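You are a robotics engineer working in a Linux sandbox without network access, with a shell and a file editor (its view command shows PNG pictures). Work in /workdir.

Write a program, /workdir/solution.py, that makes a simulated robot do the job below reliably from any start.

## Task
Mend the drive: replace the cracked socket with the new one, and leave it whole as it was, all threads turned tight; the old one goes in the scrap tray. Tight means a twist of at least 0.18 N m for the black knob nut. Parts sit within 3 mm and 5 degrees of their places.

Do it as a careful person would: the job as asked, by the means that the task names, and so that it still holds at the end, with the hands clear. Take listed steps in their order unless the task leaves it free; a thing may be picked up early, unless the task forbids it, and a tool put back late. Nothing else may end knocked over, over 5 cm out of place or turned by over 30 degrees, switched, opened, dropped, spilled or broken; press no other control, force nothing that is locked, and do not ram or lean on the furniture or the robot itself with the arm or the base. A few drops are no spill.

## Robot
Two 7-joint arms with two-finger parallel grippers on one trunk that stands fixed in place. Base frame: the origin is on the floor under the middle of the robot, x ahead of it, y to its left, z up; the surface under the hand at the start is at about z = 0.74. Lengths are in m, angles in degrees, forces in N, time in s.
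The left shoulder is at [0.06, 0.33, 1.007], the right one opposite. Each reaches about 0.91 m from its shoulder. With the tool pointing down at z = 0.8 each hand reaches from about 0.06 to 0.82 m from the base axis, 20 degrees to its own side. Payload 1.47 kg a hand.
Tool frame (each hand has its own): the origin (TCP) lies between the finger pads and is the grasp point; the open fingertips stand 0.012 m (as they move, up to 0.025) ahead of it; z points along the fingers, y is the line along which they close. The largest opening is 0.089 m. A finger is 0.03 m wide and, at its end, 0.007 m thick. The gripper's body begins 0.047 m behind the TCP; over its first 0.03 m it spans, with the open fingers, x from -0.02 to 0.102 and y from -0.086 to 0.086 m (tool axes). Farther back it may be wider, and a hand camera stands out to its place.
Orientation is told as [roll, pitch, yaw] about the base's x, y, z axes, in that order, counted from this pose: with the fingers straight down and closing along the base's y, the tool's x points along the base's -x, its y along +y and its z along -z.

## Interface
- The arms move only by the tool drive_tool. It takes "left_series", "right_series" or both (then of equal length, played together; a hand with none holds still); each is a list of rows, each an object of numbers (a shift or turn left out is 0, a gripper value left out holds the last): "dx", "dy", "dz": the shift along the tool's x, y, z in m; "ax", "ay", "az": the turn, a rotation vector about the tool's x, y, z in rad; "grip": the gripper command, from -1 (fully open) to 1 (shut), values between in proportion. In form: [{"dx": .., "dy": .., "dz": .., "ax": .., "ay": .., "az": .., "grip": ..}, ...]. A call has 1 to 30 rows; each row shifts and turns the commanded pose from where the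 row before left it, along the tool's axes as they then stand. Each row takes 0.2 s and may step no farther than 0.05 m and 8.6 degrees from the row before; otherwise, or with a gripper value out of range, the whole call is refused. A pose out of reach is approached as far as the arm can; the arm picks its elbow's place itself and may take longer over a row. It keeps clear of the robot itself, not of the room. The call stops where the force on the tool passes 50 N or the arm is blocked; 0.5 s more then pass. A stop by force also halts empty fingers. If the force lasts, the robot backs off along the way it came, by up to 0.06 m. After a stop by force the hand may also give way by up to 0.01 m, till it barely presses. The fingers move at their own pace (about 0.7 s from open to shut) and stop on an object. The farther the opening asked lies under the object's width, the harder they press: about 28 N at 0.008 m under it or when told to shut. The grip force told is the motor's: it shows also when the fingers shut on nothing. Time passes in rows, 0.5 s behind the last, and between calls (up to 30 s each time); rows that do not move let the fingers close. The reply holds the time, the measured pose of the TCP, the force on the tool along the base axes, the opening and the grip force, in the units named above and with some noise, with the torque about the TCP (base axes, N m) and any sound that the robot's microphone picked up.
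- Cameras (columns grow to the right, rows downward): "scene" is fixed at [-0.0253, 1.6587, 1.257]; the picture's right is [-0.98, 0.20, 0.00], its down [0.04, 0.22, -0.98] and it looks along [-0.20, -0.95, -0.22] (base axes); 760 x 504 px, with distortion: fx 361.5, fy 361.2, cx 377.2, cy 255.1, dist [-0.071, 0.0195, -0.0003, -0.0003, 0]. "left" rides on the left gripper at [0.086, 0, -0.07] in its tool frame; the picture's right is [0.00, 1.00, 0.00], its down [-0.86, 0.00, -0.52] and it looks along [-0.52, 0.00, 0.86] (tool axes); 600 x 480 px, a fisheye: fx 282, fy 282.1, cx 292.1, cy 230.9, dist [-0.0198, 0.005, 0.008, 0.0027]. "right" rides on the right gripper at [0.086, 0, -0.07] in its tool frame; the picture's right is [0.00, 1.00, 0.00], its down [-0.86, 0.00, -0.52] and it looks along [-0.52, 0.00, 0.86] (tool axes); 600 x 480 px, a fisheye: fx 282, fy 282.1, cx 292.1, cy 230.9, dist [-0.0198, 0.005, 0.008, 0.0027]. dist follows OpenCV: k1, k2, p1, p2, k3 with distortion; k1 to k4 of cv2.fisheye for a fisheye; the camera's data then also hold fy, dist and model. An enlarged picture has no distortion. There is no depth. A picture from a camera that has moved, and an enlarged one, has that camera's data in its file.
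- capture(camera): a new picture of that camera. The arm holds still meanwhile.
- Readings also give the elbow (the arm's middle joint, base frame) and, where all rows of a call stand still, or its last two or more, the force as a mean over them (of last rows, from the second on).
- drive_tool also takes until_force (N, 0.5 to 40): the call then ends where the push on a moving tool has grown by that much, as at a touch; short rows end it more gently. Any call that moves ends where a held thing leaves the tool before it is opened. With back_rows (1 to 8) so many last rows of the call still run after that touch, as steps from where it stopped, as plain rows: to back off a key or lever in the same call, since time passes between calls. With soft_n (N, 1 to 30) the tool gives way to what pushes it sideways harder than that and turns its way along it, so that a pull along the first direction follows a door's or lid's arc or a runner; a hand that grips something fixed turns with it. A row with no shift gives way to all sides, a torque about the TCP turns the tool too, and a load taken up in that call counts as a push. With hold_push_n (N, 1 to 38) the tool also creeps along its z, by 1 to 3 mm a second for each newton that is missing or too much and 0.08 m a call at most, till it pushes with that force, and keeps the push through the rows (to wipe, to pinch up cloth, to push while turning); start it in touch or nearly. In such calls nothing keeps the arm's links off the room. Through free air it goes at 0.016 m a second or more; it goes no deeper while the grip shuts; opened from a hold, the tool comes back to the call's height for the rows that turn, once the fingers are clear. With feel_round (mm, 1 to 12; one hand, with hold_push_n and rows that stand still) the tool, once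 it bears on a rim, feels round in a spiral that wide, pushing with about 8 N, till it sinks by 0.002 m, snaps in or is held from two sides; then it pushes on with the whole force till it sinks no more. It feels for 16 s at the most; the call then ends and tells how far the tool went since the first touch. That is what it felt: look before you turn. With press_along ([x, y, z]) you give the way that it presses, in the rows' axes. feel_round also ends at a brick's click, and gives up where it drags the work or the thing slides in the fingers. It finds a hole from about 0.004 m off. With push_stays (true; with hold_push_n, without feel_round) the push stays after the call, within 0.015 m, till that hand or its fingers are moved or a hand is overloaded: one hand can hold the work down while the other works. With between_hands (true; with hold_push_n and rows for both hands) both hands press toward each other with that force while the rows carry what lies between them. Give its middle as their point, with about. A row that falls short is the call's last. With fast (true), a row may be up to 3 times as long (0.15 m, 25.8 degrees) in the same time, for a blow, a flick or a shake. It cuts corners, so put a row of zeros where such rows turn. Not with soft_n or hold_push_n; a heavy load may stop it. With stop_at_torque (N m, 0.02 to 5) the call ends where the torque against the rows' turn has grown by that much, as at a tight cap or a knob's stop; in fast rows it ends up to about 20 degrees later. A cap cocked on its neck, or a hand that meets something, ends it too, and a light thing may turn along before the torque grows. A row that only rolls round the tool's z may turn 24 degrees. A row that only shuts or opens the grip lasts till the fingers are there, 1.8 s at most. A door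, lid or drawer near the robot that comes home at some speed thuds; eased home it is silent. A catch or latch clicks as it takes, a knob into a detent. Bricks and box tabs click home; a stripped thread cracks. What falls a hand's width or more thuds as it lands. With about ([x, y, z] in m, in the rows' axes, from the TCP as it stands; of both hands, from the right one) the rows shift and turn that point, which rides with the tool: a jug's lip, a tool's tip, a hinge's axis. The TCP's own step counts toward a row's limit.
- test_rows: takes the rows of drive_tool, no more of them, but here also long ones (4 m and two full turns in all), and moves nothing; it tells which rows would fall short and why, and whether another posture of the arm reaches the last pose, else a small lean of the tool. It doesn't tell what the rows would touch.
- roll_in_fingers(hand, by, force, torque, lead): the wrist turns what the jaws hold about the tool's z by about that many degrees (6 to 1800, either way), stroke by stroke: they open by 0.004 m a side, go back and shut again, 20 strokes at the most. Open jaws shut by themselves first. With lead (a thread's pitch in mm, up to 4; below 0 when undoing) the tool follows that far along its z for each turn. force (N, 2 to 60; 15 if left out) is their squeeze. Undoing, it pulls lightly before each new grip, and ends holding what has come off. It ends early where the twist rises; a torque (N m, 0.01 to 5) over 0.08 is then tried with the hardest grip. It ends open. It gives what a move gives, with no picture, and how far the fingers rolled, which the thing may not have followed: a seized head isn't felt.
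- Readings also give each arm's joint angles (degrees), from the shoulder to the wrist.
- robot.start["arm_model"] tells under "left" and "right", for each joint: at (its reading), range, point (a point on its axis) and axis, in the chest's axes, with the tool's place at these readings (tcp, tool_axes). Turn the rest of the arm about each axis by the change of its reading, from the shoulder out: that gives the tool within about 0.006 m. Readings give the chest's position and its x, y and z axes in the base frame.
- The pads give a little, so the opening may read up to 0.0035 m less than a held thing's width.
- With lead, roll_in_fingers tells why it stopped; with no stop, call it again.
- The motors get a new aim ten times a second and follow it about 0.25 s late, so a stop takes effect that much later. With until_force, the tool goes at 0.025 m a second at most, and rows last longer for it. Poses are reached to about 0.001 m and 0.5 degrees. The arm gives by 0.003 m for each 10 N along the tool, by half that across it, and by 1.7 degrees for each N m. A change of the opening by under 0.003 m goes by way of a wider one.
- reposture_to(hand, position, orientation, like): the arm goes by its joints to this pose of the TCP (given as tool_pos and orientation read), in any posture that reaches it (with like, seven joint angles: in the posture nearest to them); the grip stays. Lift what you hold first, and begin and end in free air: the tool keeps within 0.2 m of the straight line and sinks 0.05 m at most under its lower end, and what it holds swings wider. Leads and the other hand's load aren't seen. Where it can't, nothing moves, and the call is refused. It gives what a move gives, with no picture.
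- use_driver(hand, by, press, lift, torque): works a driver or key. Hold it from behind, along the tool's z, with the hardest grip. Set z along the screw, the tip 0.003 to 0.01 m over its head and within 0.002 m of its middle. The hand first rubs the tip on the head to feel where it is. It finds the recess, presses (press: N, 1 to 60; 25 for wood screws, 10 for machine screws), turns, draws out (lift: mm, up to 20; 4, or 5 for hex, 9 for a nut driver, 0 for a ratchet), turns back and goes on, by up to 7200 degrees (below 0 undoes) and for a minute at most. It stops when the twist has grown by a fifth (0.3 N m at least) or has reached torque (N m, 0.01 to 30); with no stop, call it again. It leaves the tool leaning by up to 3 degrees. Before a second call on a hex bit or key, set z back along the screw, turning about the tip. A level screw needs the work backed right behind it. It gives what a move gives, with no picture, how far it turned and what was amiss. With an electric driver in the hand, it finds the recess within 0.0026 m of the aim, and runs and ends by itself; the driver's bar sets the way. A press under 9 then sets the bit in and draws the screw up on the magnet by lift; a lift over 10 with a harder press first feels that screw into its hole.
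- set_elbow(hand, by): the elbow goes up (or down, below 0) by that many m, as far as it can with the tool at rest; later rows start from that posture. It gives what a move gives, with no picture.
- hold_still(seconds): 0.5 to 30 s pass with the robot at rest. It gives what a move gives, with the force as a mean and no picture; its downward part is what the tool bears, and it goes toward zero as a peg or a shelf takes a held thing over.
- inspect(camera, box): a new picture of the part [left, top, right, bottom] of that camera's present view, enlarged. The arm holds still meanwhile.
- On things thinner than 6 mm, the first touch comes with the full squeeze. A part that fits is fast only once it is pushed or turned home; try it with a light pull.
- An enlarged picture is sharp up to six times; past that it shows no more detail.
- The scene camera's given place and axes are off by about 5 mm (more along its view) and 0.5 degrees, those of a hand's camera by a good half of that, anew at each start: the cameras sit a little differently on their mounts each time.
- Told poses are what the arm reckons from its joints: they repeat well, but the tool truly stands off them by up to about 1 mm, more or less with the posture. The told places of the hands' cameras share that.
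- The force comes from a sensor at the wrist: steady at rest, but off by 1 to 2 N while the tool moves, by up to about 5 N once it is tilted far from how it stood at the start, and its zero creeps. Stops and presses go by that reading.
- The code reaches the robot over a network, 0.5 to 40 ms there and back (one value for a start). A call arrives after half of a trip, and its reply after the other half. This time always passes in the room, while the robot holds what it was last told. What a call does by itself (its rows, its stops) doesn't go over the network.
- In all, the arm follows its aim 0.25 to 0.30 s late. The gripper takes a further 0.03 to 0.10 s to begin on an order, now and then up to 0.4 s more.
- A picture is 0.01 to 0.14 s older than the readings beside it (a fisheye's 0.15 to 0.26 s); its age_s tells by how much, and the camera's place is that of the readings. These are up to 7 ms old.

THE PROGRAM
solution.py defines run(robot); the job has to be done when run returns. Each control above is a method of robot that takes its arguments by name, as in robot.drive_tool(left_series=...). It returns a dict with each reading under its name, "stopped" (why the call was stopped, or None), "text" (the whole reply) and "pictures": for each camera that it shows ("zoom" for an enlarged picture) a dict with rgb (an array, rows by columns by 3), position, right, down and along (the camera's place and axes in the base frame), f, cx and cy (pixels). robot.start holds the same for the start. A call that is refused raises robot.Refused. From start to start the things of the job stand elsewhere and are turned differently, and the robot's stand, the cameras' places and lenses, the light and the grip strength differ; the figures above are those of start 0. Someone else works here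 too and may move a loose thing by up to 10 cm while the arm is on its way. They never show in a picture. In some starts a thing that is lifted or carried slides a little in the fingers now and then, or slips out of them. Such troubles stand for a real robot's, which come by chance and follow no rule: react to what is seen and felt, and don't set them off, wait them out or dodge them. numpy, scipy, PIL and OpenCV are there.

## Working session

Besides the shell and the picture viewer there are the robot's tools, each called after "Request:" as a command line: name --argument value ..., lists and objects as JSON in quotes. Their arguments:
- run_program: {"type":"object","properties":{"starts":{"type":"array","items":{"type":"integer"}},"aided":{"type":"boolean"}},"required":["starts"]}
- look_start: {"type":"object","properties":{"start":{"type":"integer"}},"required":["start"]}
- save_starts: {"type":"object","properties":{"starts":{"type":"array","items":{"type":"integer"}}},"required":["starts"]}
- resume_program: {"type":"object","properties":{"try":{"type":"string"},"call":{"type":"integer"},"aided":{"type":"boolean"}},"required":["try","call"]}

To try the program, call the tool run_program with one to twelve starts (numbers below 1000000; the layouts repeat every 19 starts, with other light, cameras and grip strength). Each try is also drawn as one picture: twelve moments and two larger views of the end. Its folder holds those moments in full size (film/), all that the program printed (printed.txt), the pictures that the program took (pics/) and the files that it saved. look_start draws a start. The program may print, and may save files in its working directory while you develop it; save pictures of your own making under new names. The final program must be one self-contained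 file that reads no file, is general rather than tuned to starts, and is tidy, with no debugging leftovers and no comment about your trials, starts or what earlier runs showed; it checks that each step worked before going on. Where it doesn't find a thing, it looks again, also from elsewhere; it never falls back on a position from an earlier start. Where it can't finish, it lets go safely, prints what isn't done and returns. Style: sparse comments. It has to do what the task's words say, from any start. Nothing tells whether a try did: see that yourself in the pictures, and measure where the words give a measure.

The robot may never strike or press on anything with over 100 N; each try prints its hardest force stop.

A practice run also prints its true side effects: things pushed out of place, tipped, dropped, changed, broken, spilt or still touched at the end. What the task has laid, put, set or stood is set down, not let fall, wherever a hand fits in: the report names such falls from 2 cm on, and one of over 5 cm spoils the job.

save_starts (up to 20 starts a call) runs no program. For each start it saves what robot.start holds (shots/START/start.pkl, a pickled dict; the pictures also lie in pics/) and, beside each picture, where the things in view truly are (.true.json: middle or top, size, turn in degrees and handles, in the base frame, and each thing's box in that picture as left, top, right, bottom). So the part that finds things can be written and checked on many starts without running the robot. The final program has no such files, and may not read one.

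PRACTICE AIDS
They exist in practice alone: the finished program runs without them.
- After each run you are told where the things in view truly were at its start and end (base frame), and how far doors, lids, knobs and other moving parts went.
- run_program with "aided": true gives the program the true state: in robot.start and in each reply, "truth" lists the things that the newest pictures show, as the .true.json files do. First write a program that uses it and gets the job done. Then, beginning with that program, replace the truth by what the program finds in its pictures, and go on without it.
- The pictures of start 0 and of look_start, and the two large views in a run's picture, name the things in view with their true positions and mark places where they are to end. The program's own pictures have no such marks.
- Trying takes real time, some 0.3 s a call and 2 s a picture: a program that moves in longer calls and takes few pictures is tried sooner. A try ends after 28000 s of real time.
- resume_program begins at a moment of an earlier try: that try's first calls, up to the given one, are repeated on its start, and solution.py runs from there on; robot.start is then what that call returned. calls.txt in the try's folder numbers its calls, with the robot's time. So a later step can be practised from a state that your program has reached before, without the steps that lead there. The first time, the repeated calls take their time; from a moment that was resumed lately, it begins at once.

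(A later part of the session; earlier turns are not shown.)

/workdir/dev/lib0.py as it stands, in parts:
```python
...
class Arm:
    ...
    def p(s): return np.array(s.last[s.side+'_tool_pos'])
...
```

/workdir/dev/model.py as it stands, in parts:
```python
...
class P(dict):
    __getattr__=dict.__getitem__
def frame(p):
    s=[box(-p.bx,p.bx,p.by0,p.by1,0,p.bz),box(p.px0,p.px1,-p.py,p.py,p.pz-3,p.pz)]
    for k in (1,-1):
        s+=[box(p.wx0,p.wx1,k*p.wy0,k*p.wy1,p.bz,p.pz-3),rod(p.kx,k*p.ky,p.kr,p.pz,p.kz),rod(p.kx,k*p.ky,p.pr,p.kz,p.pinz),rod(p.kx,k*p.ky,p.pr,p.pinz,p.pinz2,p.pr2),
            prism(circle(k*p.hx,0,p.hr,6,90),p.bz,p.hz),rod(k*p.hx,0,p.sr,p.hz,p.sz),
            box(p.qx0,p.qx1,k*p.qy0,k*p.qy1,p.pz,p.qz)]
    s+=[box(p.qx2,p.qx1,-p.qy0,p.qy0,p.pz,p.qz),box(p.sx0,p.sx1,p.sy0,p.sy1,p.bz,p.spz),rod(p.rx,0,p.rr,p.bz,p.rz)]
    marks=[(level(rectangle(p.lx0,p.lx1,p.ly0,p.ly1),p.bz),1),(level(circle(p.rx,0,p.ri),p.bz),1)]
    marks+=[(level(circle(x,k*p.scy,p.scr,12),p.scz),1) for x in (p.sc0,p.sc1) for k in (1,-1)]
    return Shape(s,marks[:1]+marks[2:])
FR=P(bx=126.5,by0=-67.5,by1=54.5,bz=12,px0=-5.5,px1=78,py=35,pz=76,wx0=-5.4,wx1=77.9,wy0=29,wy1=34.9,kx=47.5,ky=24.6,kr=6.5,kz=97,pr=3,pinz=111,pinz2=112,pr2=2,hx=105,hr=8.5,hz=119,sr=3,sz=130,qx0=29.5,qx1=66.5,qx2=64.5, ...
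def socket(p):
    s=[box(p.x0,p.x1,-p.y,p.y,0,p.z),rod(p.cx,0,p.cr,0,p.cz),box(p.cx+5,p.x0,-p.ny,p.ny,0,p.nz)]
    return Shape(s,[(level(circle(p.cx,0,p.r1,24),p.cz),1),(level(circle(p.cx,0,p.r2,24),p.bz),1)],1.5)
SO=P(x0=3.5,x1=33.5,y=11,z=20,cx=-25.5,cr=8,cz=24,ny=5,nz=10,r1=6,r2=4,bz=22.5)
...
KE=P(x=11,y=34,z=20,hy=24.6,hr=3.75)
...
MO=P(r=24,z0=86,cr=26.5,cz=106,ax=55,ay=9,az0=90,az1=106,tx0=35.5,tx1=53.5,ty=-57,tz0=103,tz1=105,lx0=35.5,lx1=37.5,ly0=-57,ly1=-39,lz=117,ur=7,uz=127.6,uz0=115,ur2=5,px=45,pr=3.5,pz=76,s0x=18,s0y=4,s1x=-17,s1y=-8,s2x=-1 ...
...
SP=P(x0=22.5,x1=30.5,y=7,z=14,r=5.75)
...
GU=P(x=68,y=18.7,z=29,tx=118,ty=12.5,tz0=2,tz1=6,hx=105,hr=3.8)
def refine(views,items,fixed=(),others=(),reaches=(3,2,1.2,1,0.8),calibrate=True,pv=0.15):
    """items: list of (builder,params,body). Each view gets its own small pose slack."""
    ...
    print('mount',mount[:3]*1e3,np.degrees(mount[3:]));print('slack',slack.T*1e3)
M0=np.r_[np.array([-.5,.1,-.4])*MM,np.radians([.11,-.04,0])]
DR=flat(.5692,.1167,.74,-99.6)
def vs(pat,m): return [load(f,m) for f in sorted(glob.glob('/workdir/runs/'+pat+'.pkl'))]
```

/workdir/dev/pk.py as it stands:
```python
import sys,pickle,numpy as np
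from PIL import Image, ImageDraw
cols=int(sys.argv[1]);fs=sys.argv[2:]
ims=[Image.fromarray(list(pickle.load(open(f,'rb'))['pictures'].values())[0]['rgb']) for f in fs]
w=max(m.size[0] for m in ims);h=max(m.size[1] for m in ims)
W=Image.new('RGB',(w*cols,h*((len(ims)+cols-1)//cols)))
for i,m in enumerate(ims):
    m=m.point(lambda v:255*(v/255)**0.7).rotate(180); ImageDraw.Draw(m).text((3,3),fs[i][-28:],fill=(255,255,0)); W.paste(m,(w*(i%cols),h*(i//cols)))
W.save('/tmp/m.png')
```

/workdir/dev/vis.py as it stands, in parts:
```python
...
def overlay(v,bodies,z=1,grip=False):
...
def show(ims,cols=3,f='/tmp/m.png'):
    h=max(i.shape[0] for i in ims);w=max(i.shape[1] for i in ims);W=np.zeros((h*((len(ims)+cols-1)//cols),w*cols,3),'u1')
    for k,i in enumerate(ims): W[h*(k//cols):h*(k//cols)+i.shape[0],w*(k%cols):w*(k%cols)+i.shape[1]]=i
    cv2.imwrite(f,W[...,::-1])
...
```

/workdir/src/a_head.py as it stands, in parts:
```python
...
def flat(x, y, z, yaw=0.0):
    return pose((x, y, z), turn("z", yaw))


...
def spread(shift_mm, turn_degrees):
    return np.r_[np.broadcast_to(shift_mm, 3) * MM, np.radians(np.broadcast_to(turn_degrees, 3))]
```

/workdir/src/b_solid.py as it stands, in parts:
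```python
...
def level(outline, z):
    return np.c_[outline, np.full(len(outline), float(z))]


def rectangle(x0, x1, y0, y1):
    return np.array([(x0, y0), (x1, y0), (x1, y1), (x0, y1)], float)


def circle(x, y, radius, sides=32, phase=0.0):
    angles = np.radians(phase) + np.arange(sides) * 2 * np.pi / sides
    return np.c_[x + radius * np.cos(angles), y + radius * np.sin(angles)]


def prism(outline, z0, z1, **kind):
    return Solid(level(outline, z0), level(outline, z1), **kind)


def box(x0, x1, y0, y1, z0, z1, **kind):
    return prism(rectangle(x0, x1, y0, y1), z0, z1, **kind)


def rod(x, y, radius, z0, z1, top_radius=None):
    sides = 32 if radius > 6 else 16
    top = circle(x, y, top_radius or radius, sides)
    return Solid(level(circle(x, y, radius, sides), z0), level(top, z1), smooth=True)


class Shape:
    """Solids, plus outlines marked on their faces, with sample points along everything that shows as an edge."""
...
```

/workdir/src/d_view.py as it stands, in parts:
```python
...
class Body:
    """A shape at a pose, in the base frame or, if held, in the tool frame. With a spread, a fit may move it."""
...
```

View /tmp/m.png

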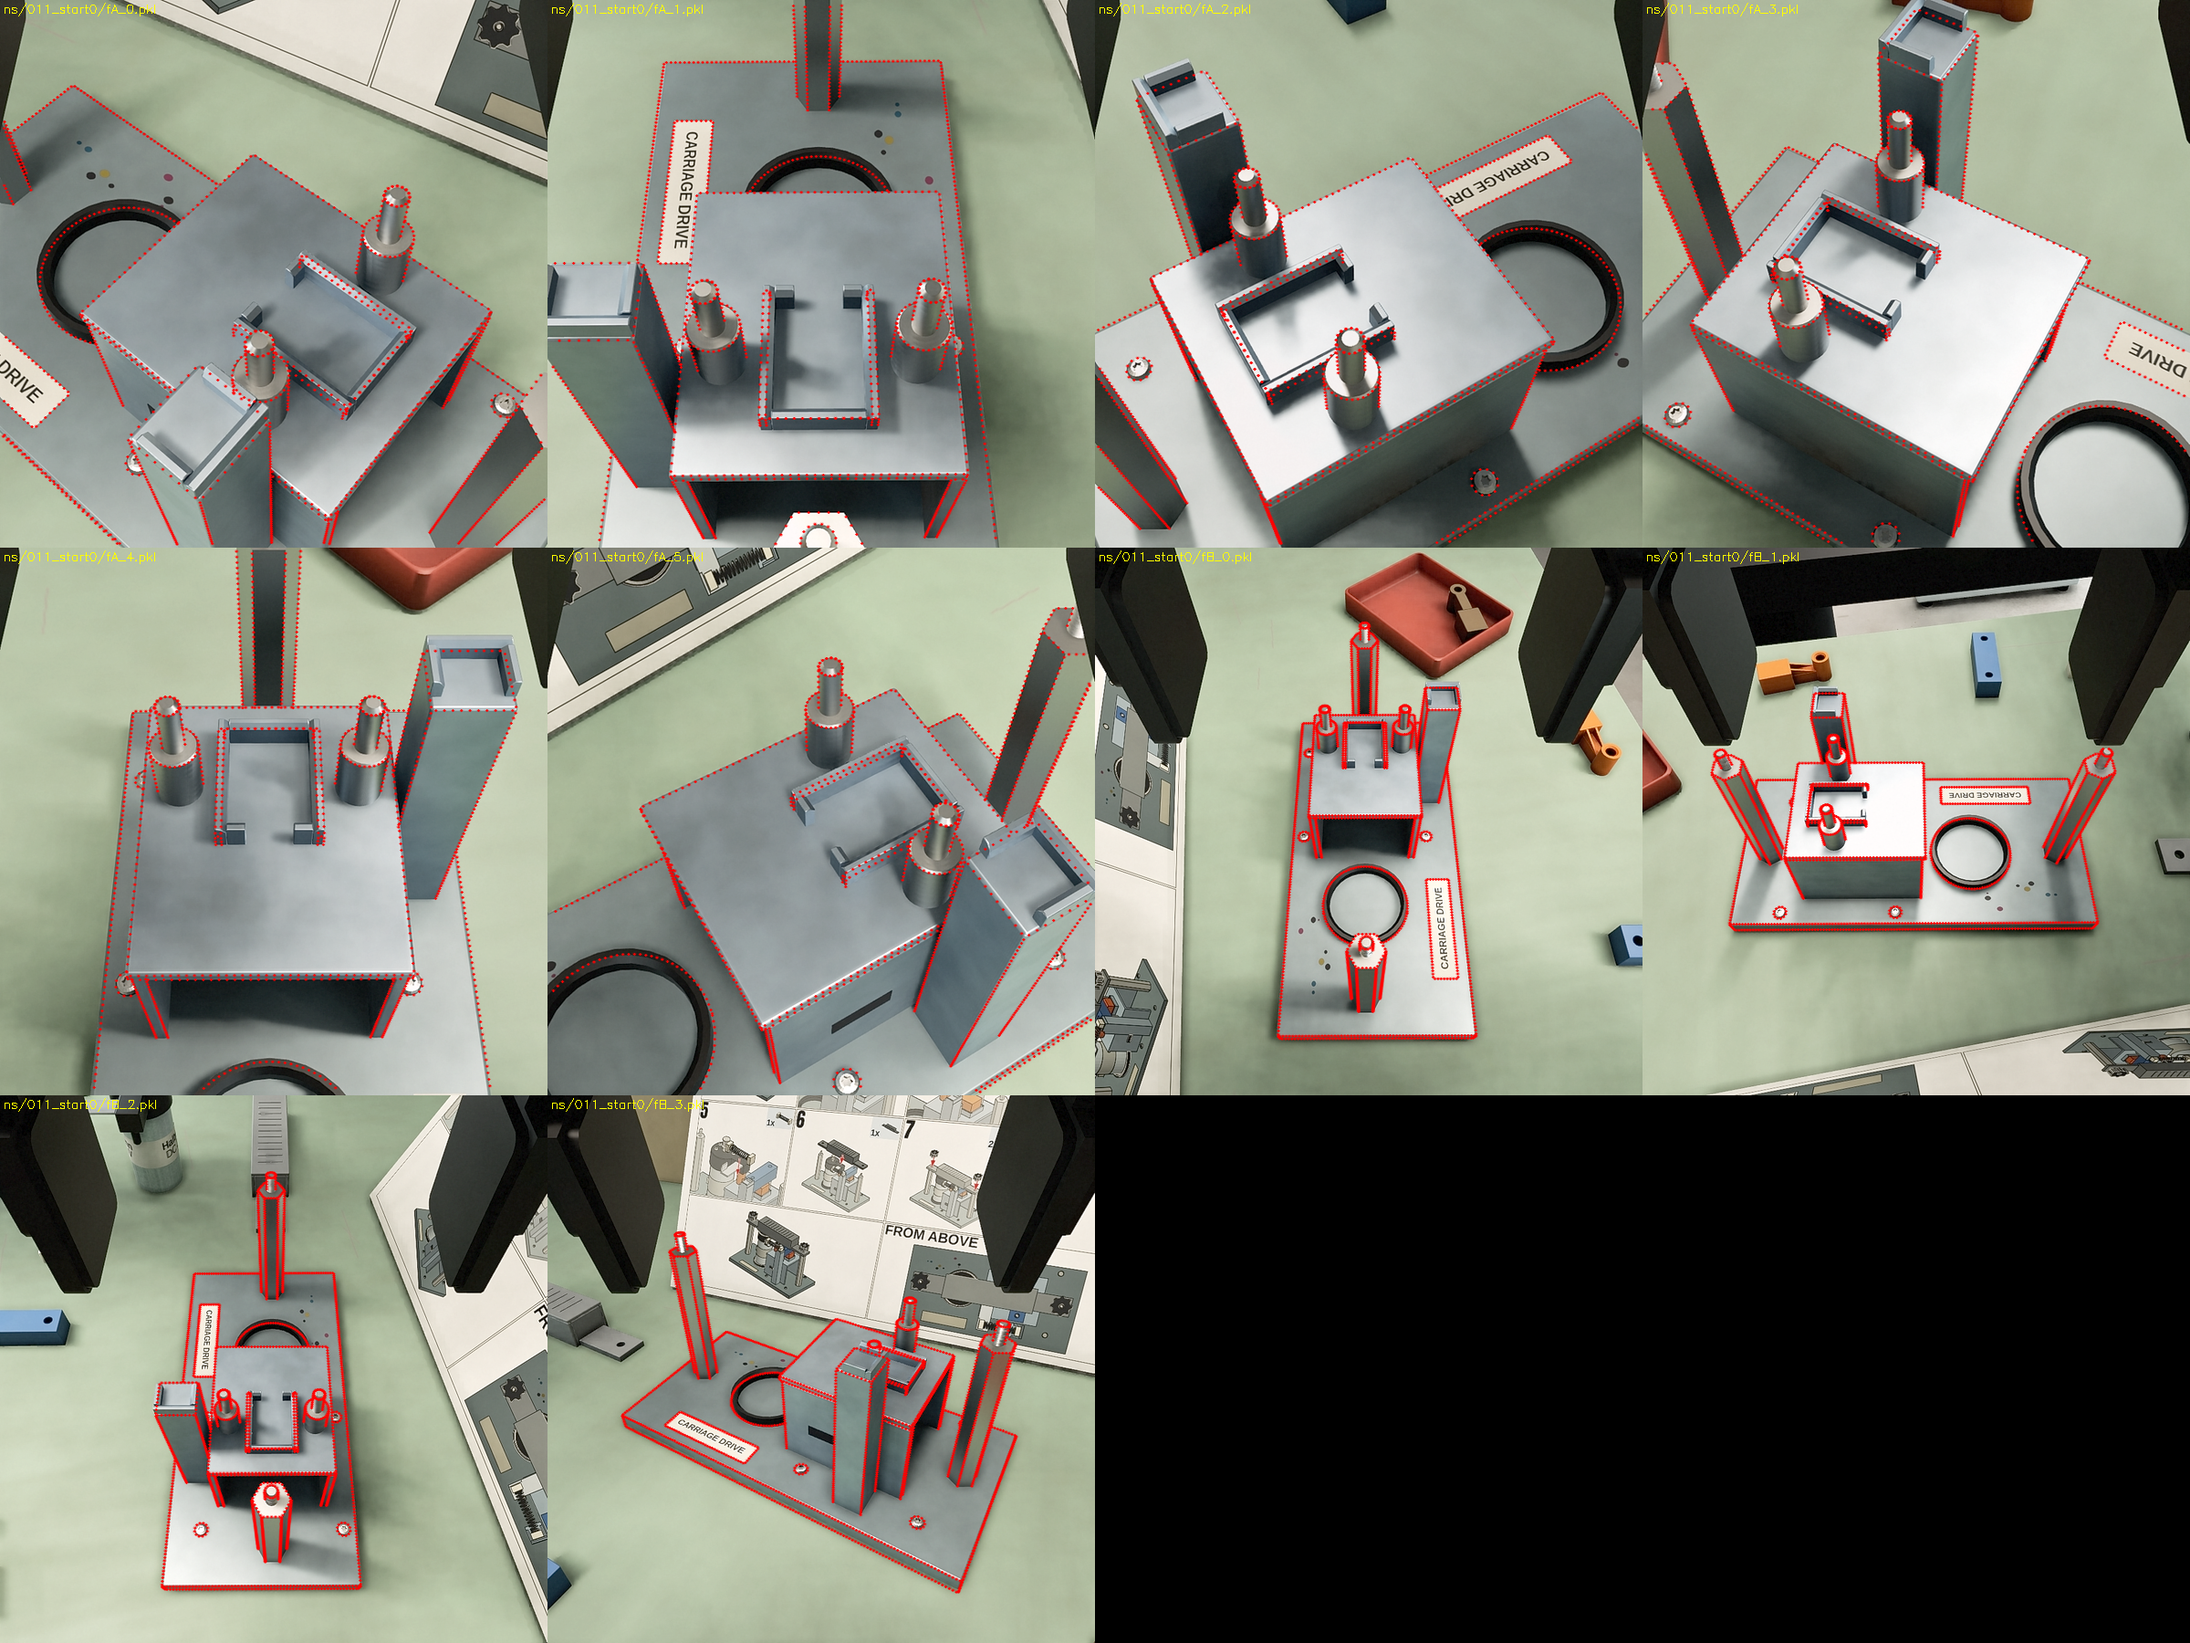

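```bash
cd /workdir; python3 - <<'E'
s=open('dev/model.py').read()
a=s.index('def frame(p)');b=s.index('def socket(p)')
s=s[:a]+'''def frame(p):
    s=[box(-p.bx,p.bx,p.by0,p.by1,0,p.bz),box(p.px0,p.px1,-p.py,p.py,p.pz-p.pt,p.pz)]
    for k in (1,-1):
        s+=[box(p.wx0,p.wx1,k*p.wy0,k*p.wy1,p.bz,p.pz-p.pt),rod(p.kx,k*p.ky,p.kr,p.pz,p.kz),rod(p.kx,k*p.ky,p.pr,p.kz,p.pinz),
            prism(circle(k*p.hx,0,p.hr,6,90),p.bz,p.hz),rod(k*p.hx,0,p.sr,p.hz,p.sz)]
    s+=[box(29.5,66.5,-14.5,14.5,p.pz,81,drawn=False),box(p.sx0,p.sx1,p.sy0,p.sy1,p.bz,p.spz),box(44,62.5,-58.5,-37.5,117.1,122,drawn=False)]
    marks=[(level(rectangle(p.lx0,p.lx1,p.ly0,p.ly1),p.bz),1),(level(circle(p.rx,0,p.ri),p.rz),1),(level(circle(p.rx,0,p.rr),p.rz),1)]
    marks+=[(level(circle(x,k*p.scy,p.scr,12),p.scz),1) for x in (p.sc0,p.sc1) for k in (1,-1)]
    return Shape(s,marks)
FR=P(bx=127,by0=-68,by1=54,bz=12,px0=-7,px1=78,py=36,pz=76,pt=4,wx0=-6.9,wx1=77.9,wy0=32,wy1=35.9,kx=48,ky=25,kr=6.5,kz=96,pr=3,pinz=112.7,hx=105,hr=9,hz=118,sr=3,sz=130,sx0=43,sx1=62,sy0=-58,sy1=-38,spz=117,rx=-42,rr=29.5,ri=26,rz=18,lx0=-92.5,lx1=-22.5,ly0=-60,ly1=-44,scy=46,scr=4.4,scz=13,sc0=13,sc1=93)
'''+s[b:]
s=s.replace("M0=np.r_[np.array([-.5,.1,-.4])*MM,np.radians([.11,-.04,0])]","M0=np.r_[np.array([.76,.26,-2.5])*MM,np.radians([.06,.08,.26])]").replace("DR=flat(.5692,.1167,.74,-99.6)","DR=flat(.5693,.1157,.7395,-100)")
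open('dev/model.py','w').write(s)
E
cat > dev/r1.py <<'E'
exec(open('/workdir/dev/model.py').read())
m=M0.copy();V=vs('011*/f[AB]_*',m)
b=Body(frame(FR),DR,spread((3,3,.3),(.1,.1,2)))
refine(V,[(frame,FR,b)],fixed=('bz',))
ims=[overlay(v,[b]) for v in V[:4]]
m0=m.copy()
def one(f,p,pat,T,n=4,fixed=(),**k):
    V=vs(pat,m0.copy());b=Body(f(p),T,spread((5,5,.5),(.2,.2,5)))
    fit(V,[b],(6,4,2));refine(V,[(f,p,b)],calibrate=False,fixed=fixed,**k);ims.extend(overlay(v,[b]) for v in V[:n])
one(socket,SO,'011*/nB_*',flat(.359,.041,.74,-84))
for v in vs('010*/mB_0',m)+vs('011*/gB_0',m)+vs('010*/sB_0',m)+vs('011*/kB_0',m):
    for t in v.d['truth']:
        if 'centre' in t: print(v.name,t['name'],t['centre'],t['yaw'])
show(ims,4)
E
python3 dev/r1.py
```

```text
frame [569.32 115.74 739.14] yaw -100.06 tilt 0.14 match 0.82
   bx=126.84,by0=-67.94,by1=54.01,bz=12.00,px0=-6.91,px1=77.94,py=35.66,pz=75.76,pt=3.32,wx0=-5.02,wx1=77.80,wy0=32.11,wy1=35.77,kx=48.01,ky=25.04,kr=6.51,kz=96.06,pr=3.05,pinz=112.70,hx=105.08,hr=9.03,hz=117.85,sr=2.94,sz=129.85,sx0=43.09,sx1=61.85,sy0=-58.14,sy1=-38.08,spz=116.95,rx=-42.22,rr=29.07,ri=23.66,rz=20.00,lx0=-92.54,lx1=-22.24,ly0=-60.21,ly1=-44.08,scy=46.11,scr=4.41,scz=12.79,sc0=12.83,sc1=93.00
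   loose: {}
mount [ 0.76  0.33 -2.13] [0.06 0.07 0.29]
slack [[ 0.06  0.02  0.13  0.07 -0.06 -0.09  0.04 -0.19 -0.27  0.3 ]
 [ 0.2  -0.11 -0.08  0.08  0.04 -0.29  0.25 -0.11  0.    0.02]
 [ 0.02  0.1   0.02 -0.05  0.03 -0.15  0.07 -0.09  0.27 -0.13]]
socket [359.01  41.01 739.75] yaw -84.58 tilt 0.14 match 0.92
   x0=3.61,x1=33.40,y=10.80,z=19.48,cx=-25.53,cr=8.04,cz=23.54,ny=4.80,nz=11.06,r1=5.70,r2=4.00,bz=22.50
   loose: {'x0': 1.64, 'x1': 1.64, 'cx': 1.64, 'r2': 3.0, 'bz': 3.0}
mount [ 0.76  0.33 -2.13] [0.06 0.07 0.29]
slack [[-0.02  0.1  -0.02 -0.02 -0.04]
 [ 0.08 -0.   -0.05 -0.03  0.  ]
 [-0.07  0.06 -0.01  0.02  0.02]]
ns/010_start0/mB_0.pkl drive frame [0.563, 0.118, 0.805] -100.0
ns/010_start0/mB_0.pkl new socket [0.359, 0.041, 0.752] -84.0
ns/010_start0/mB_0.pkl keeper block [0.561, 0.069, 0.846] -100.0
ns/010_start0/mB_0.pkl drive motor [0.484, 0.391, 0.804] -100.0
ns/010_start0/mB_0.pkl pulley guard [0.62, 0.418, 0.754] -100.0
ns/010_start0/mB_0.pkl tension spring pack [0.4, 0.329, 0.747] -99.0
ns/010_start0/mB_0.pkl black knob nut [0.4, 0.45, 0.75] -176.0
ns/010_start0/mB_0.pkl black knob nut [0.339, 0.45, 0.75] -173.0
ns/010_start0/mB_0.pkl cracked socket [0.564, 0.088, 0.828] -100.0
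ns/010_start0/mB_0.pkl drive leaflet [0.8, 0.12, 0.873] -91.0
ns/011_start0/gB_0.pkl drive frame [0.563, 0.118, 0.805] -100.0
ns/011_start0/gB_0.pkl new socket [0.359, 0.041, 0.752] -84.0
ns/011_start0/gB_0.pkl keeper block [0.38, 0.221, 0.75] -99.0
ns/011_start0/gB_0.pkl drive motor [0.501, 0.44, 0.804] -165.0
ns/011_start0/gB_0.pkl pulley guard [0.62, 0.418, 0.754] -100.0
ns/011_start0/gB_0.pkl tension spring pack [0.4, 0.329, 0.747] -99.0
ns/011_start0/gB_0.pkl black knob nut [0.4, 0.45, 0.75] -176.0
ns/011_start0/gB_0.pkl black knob nut [0.339, 0.45, 0.75] -173.0
ns/011_start0/gB_0.pkl cracked socket [0.422, -0.13, 0.755] 94.0
ns/011_start0/gB_0.pkl drive leaflet [0.8, 0.12, 0.873] -91.0
ns/010_start0/sB_0.pkl drive frame [0.563, 0.118, 0.805] -100.0
ns/010_start0/sB_0.pkl new socket [0.359, 0.041, 0.752] -84.0
ns/010_start0/sB_0.pkl keeper block [0.561, 0.069, 0.846] -100.0
ns/010_start0/sB_0.pkl drive motor [0.559, 0.147, 0.816] -100.0
ns/010_start0/sB_0.pkl pulley guard [0.62, 0.418, 0.754] -100.0
ns/010_start0/sB_0.pkl tension spring pack [0.4, 0.329, 0.747] -99.0
ns/010_start0/sB_0.pkl black knob nut [0.4, 0.45, 0.75] -176.0
ns/010_start0/sB_0.pkl black knob nut [0.339, 0.45, 0.75] -173.0
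ns/010_start0/sB_0.pkl cracked socket [0.564, 0.088, 0.828] -100.0
ns/010_start0/sB_0.pkl drive leaflet [0.8, 0.12, 0.873] -91.0
ns/011_start0/kB_0.pkl drive frame [0.563, 0.118, 0.805] -100.0
ns/011_start0/kB_0.pkl new socket [0.359, 0.041, 0.752] -84.0
ns/011_start0/kB_0.pkl keeper block [0.38, 0.221, 0.75] -99.0
ns/011_start0/kB_0.pkl drive motor [0.484, 0.391, 0.804] -100.0
ns/011_start0/kB_0.pkl pulley guard [0.62, 0.418, 0.754] -100.0
ns/011_start0/kB_0.pkl tension spring pack [0.4, 0.329, 0.747] -99.0
ns/011_start0/kB_0.pkl black knob nut [0.4, 0.45, 0.75] -176.0
ns/011_start0/kB_0.pkl black knob nut [0.339, 0.45, 0.75] -173.0
ns/011_start0/kB_0.pkl cracked socket [0.422, -0.13, 0.755] 94.0
ns/011_start0/kB_0.pkl scrap tray [0.457, -0.145, 0.752] -60.0
ns/011_start0/kB_0.pkl drive leaflet [0.8, 0.12, 0.873] -91.0
```

View /tmp/m.png

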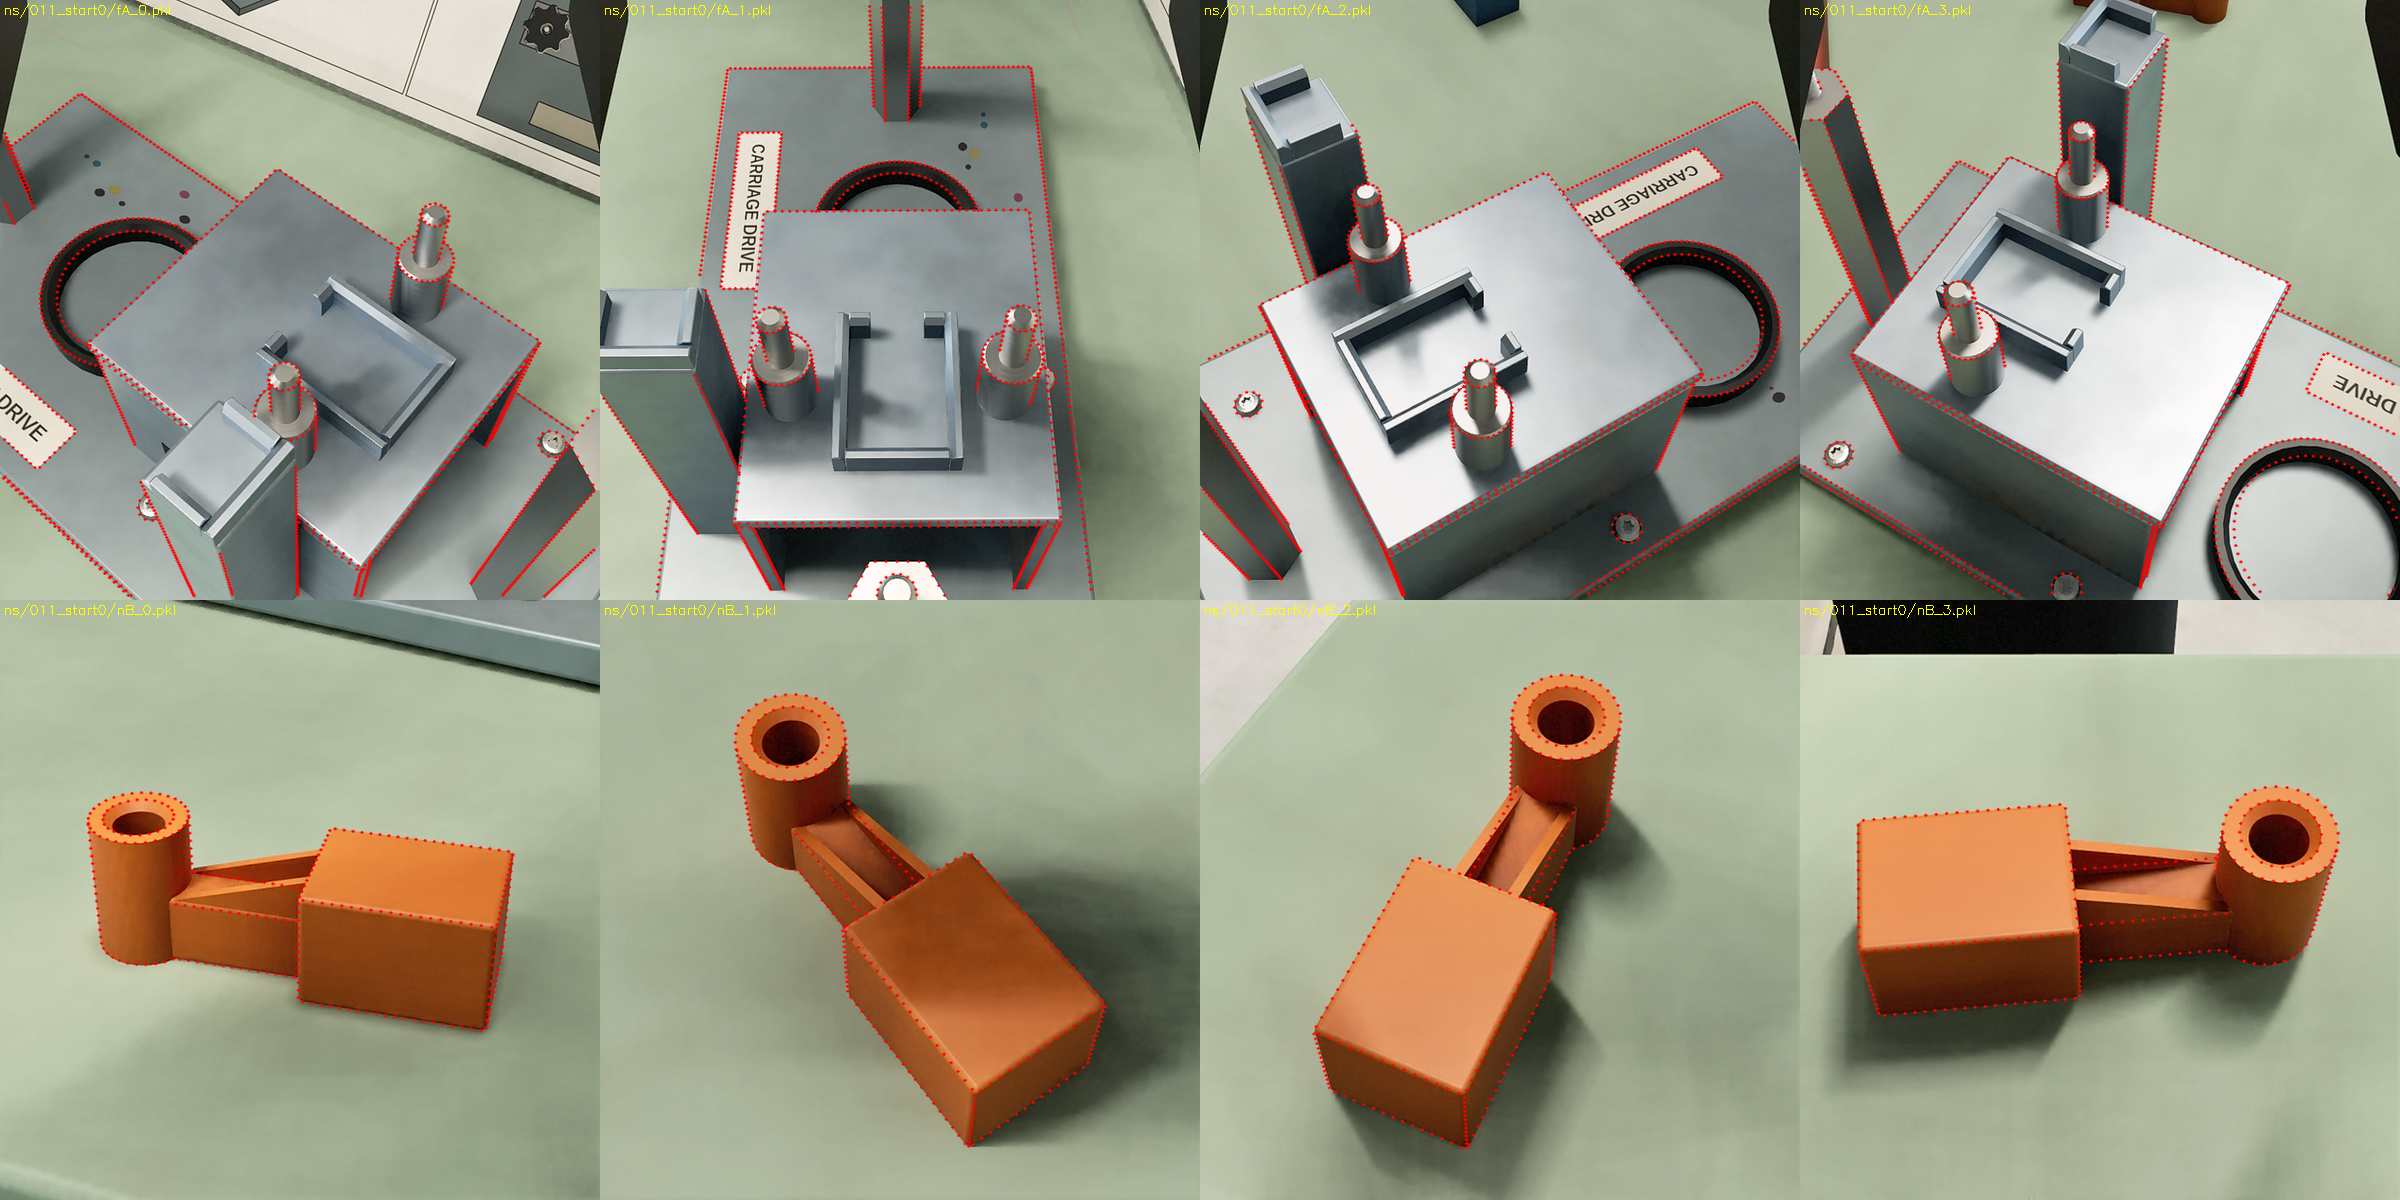

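```bash
cd /workdir; cat >> dev/model.py <<'E'
M0=np.r_[np.array([.76,.33,-2.2])*MM,np.radians([.06,.07,.29])]
FR.update(bx=126.85,by0=-67.95,by1=54,px0=-6.9,px1=77.9,py=35.7,pz=75.8,pt=3.4,wx0=-5,wx1=77.8,wy0=32.1,wy1=35.7,hz=117.9,sz=129.9,sx0=43.1,sx1=61.85,sy0=-58.1,sy1=-38.1,rx=-42.2,rr=29.05,rz=20,lx0=-92.5,lx1=-22.25,ly0=-60.2,ly1=-44.05,scy=46.1,scz=12.8,sc0=12.85)
SO.update(x0=3.6,x1=33.4,y=10.8,z=19.5,cx=-25.5,cz=23.55,ny=4.8,nz=11,r1=5.7)
E
cat > dev/r2.py <<'E'
exec(open('/workdir/dev/model.py').read())
ims=[]
def one(f,p,pat,T,n=4,fixed=(),**k):
    V=vs(pat,M0.copy());b=Body(f(p),T,spread((5,5,.3),(.2,.2,5)))
    fit(V,[b],(6,4,2));refine(V,[(f,p,b)],calibrate=False,fixed=fixed,**k);ims.extend(overlay(v,[b]) for v in V[-n:])
one(motor,MO,'010*/mB_*',flat(.5,.4,.7395,-100),6)
one(spring,SP,'010*/sB_*',flat(.4,.329,.7395,-99),2)
one(guard,GU,'011*/gB_*',flat(.62,.418,.7395,-100),2)
one(keeper,KE,'011*/kB_*',flat(.38,.221,.7395,-99),2)
show(ims,4)
E
python3 dev/r2.py; python3 dev/pk.py 4 runs/011_start0/uB_*.pkl runs/008_start0/n0_up.pkl runs/011_start0/tA_*.pkl runs/005_start0/b.pkl >/dev/null; cp /tmp/m.png /tmp/m2.png;python3 dev/r2.py >/dev/null
```

```text
motor [501.04 401.08 739.65] yaw -100.27 tilt 0.08 match 0.75
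   r=24.00,z0=78.78,cr=26.12,cz=105.09,ax=55.56,ay=9.80,az0=88.30,az1=104.79,tx0=36.07,tx1=54.00,ty=-56.92,tz0=102.97,tz1=104.70,lx0=36.10,lx1=38.01,ly0=-56.86,ly1=-39.11,lz=116.73,ur=7.25,uz=127.22,uz0=113.03,ur2=5.62,px=45.94,pr=3.50,pz=72.92,s0x=17.99,s0y=4.08,s1x=-15.03,s1y=-9.04,s2x=-18.06,s2y=6.99,sr=4.14,sz=106.54
   loose: {'z0': 0.26, 'az0': 0.26, 'pz': 0.41}
mount [ 0.76  0.33 -2.2 ] [0.06 0.07 0.29]
slack [[-0.14 -0.16  0.19  0.1   0.01  0.01]
 [-0.11 -0.1  -0.32  0.08  0.16  0.29]
 [-0.09  0.09  0.02 -0.11 -0.05  0.09]]
spring [400.54 329.24 739.66] yaw -99.51 tilt 0.04 match 0.85
   x0=23.55,x1=30.48,y=6.78,z=13.63,r=5.75
   loose: {'r': 3.0}
mount [ 0.76  0.33 -2.2 ] [0.06 0.07 0.29]
slack [[-0.16  0.07  0.01  0.08]
 [ 0.03  0.05 -0.15  0.07]
 [-0.01  0.    0.03 -0.06]]
guard [620.27 418.07 739.52] yaw -99.79 tilt 0.18 match 0.91
   x=67.87,y=18.26,z=28.46,tx=118.01,ty=13.83,tz0=5.45,tz1=5.55,hx=105.25,hr=3.63
   loose: {}
mount [ 0.76  0.33 -2.2 ] [0.06 0.07 0.29]
slack [[ 0.23  0.04 -0.07 -0.2 ]
 [-0.02 -0.25  0.17  0.11]
 [-0.05 -0.07  0.09  0.03]]
keeper [380.05 220.38 739.94] yaw -99.59 tilt 0.16 match 1.00
   x=10.94,y=33.97,z=20.11,hy=25.07,hr=3.63
   loose: {}
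mount [ 0.76  0.33 -2.2 ] [0.06 0.07 0.29]
slack [[ 0.02 -0.04  0.02]
 [ 0.16 -0.09 -0.07]
 [-0.12 -0.01  0.02]]
```

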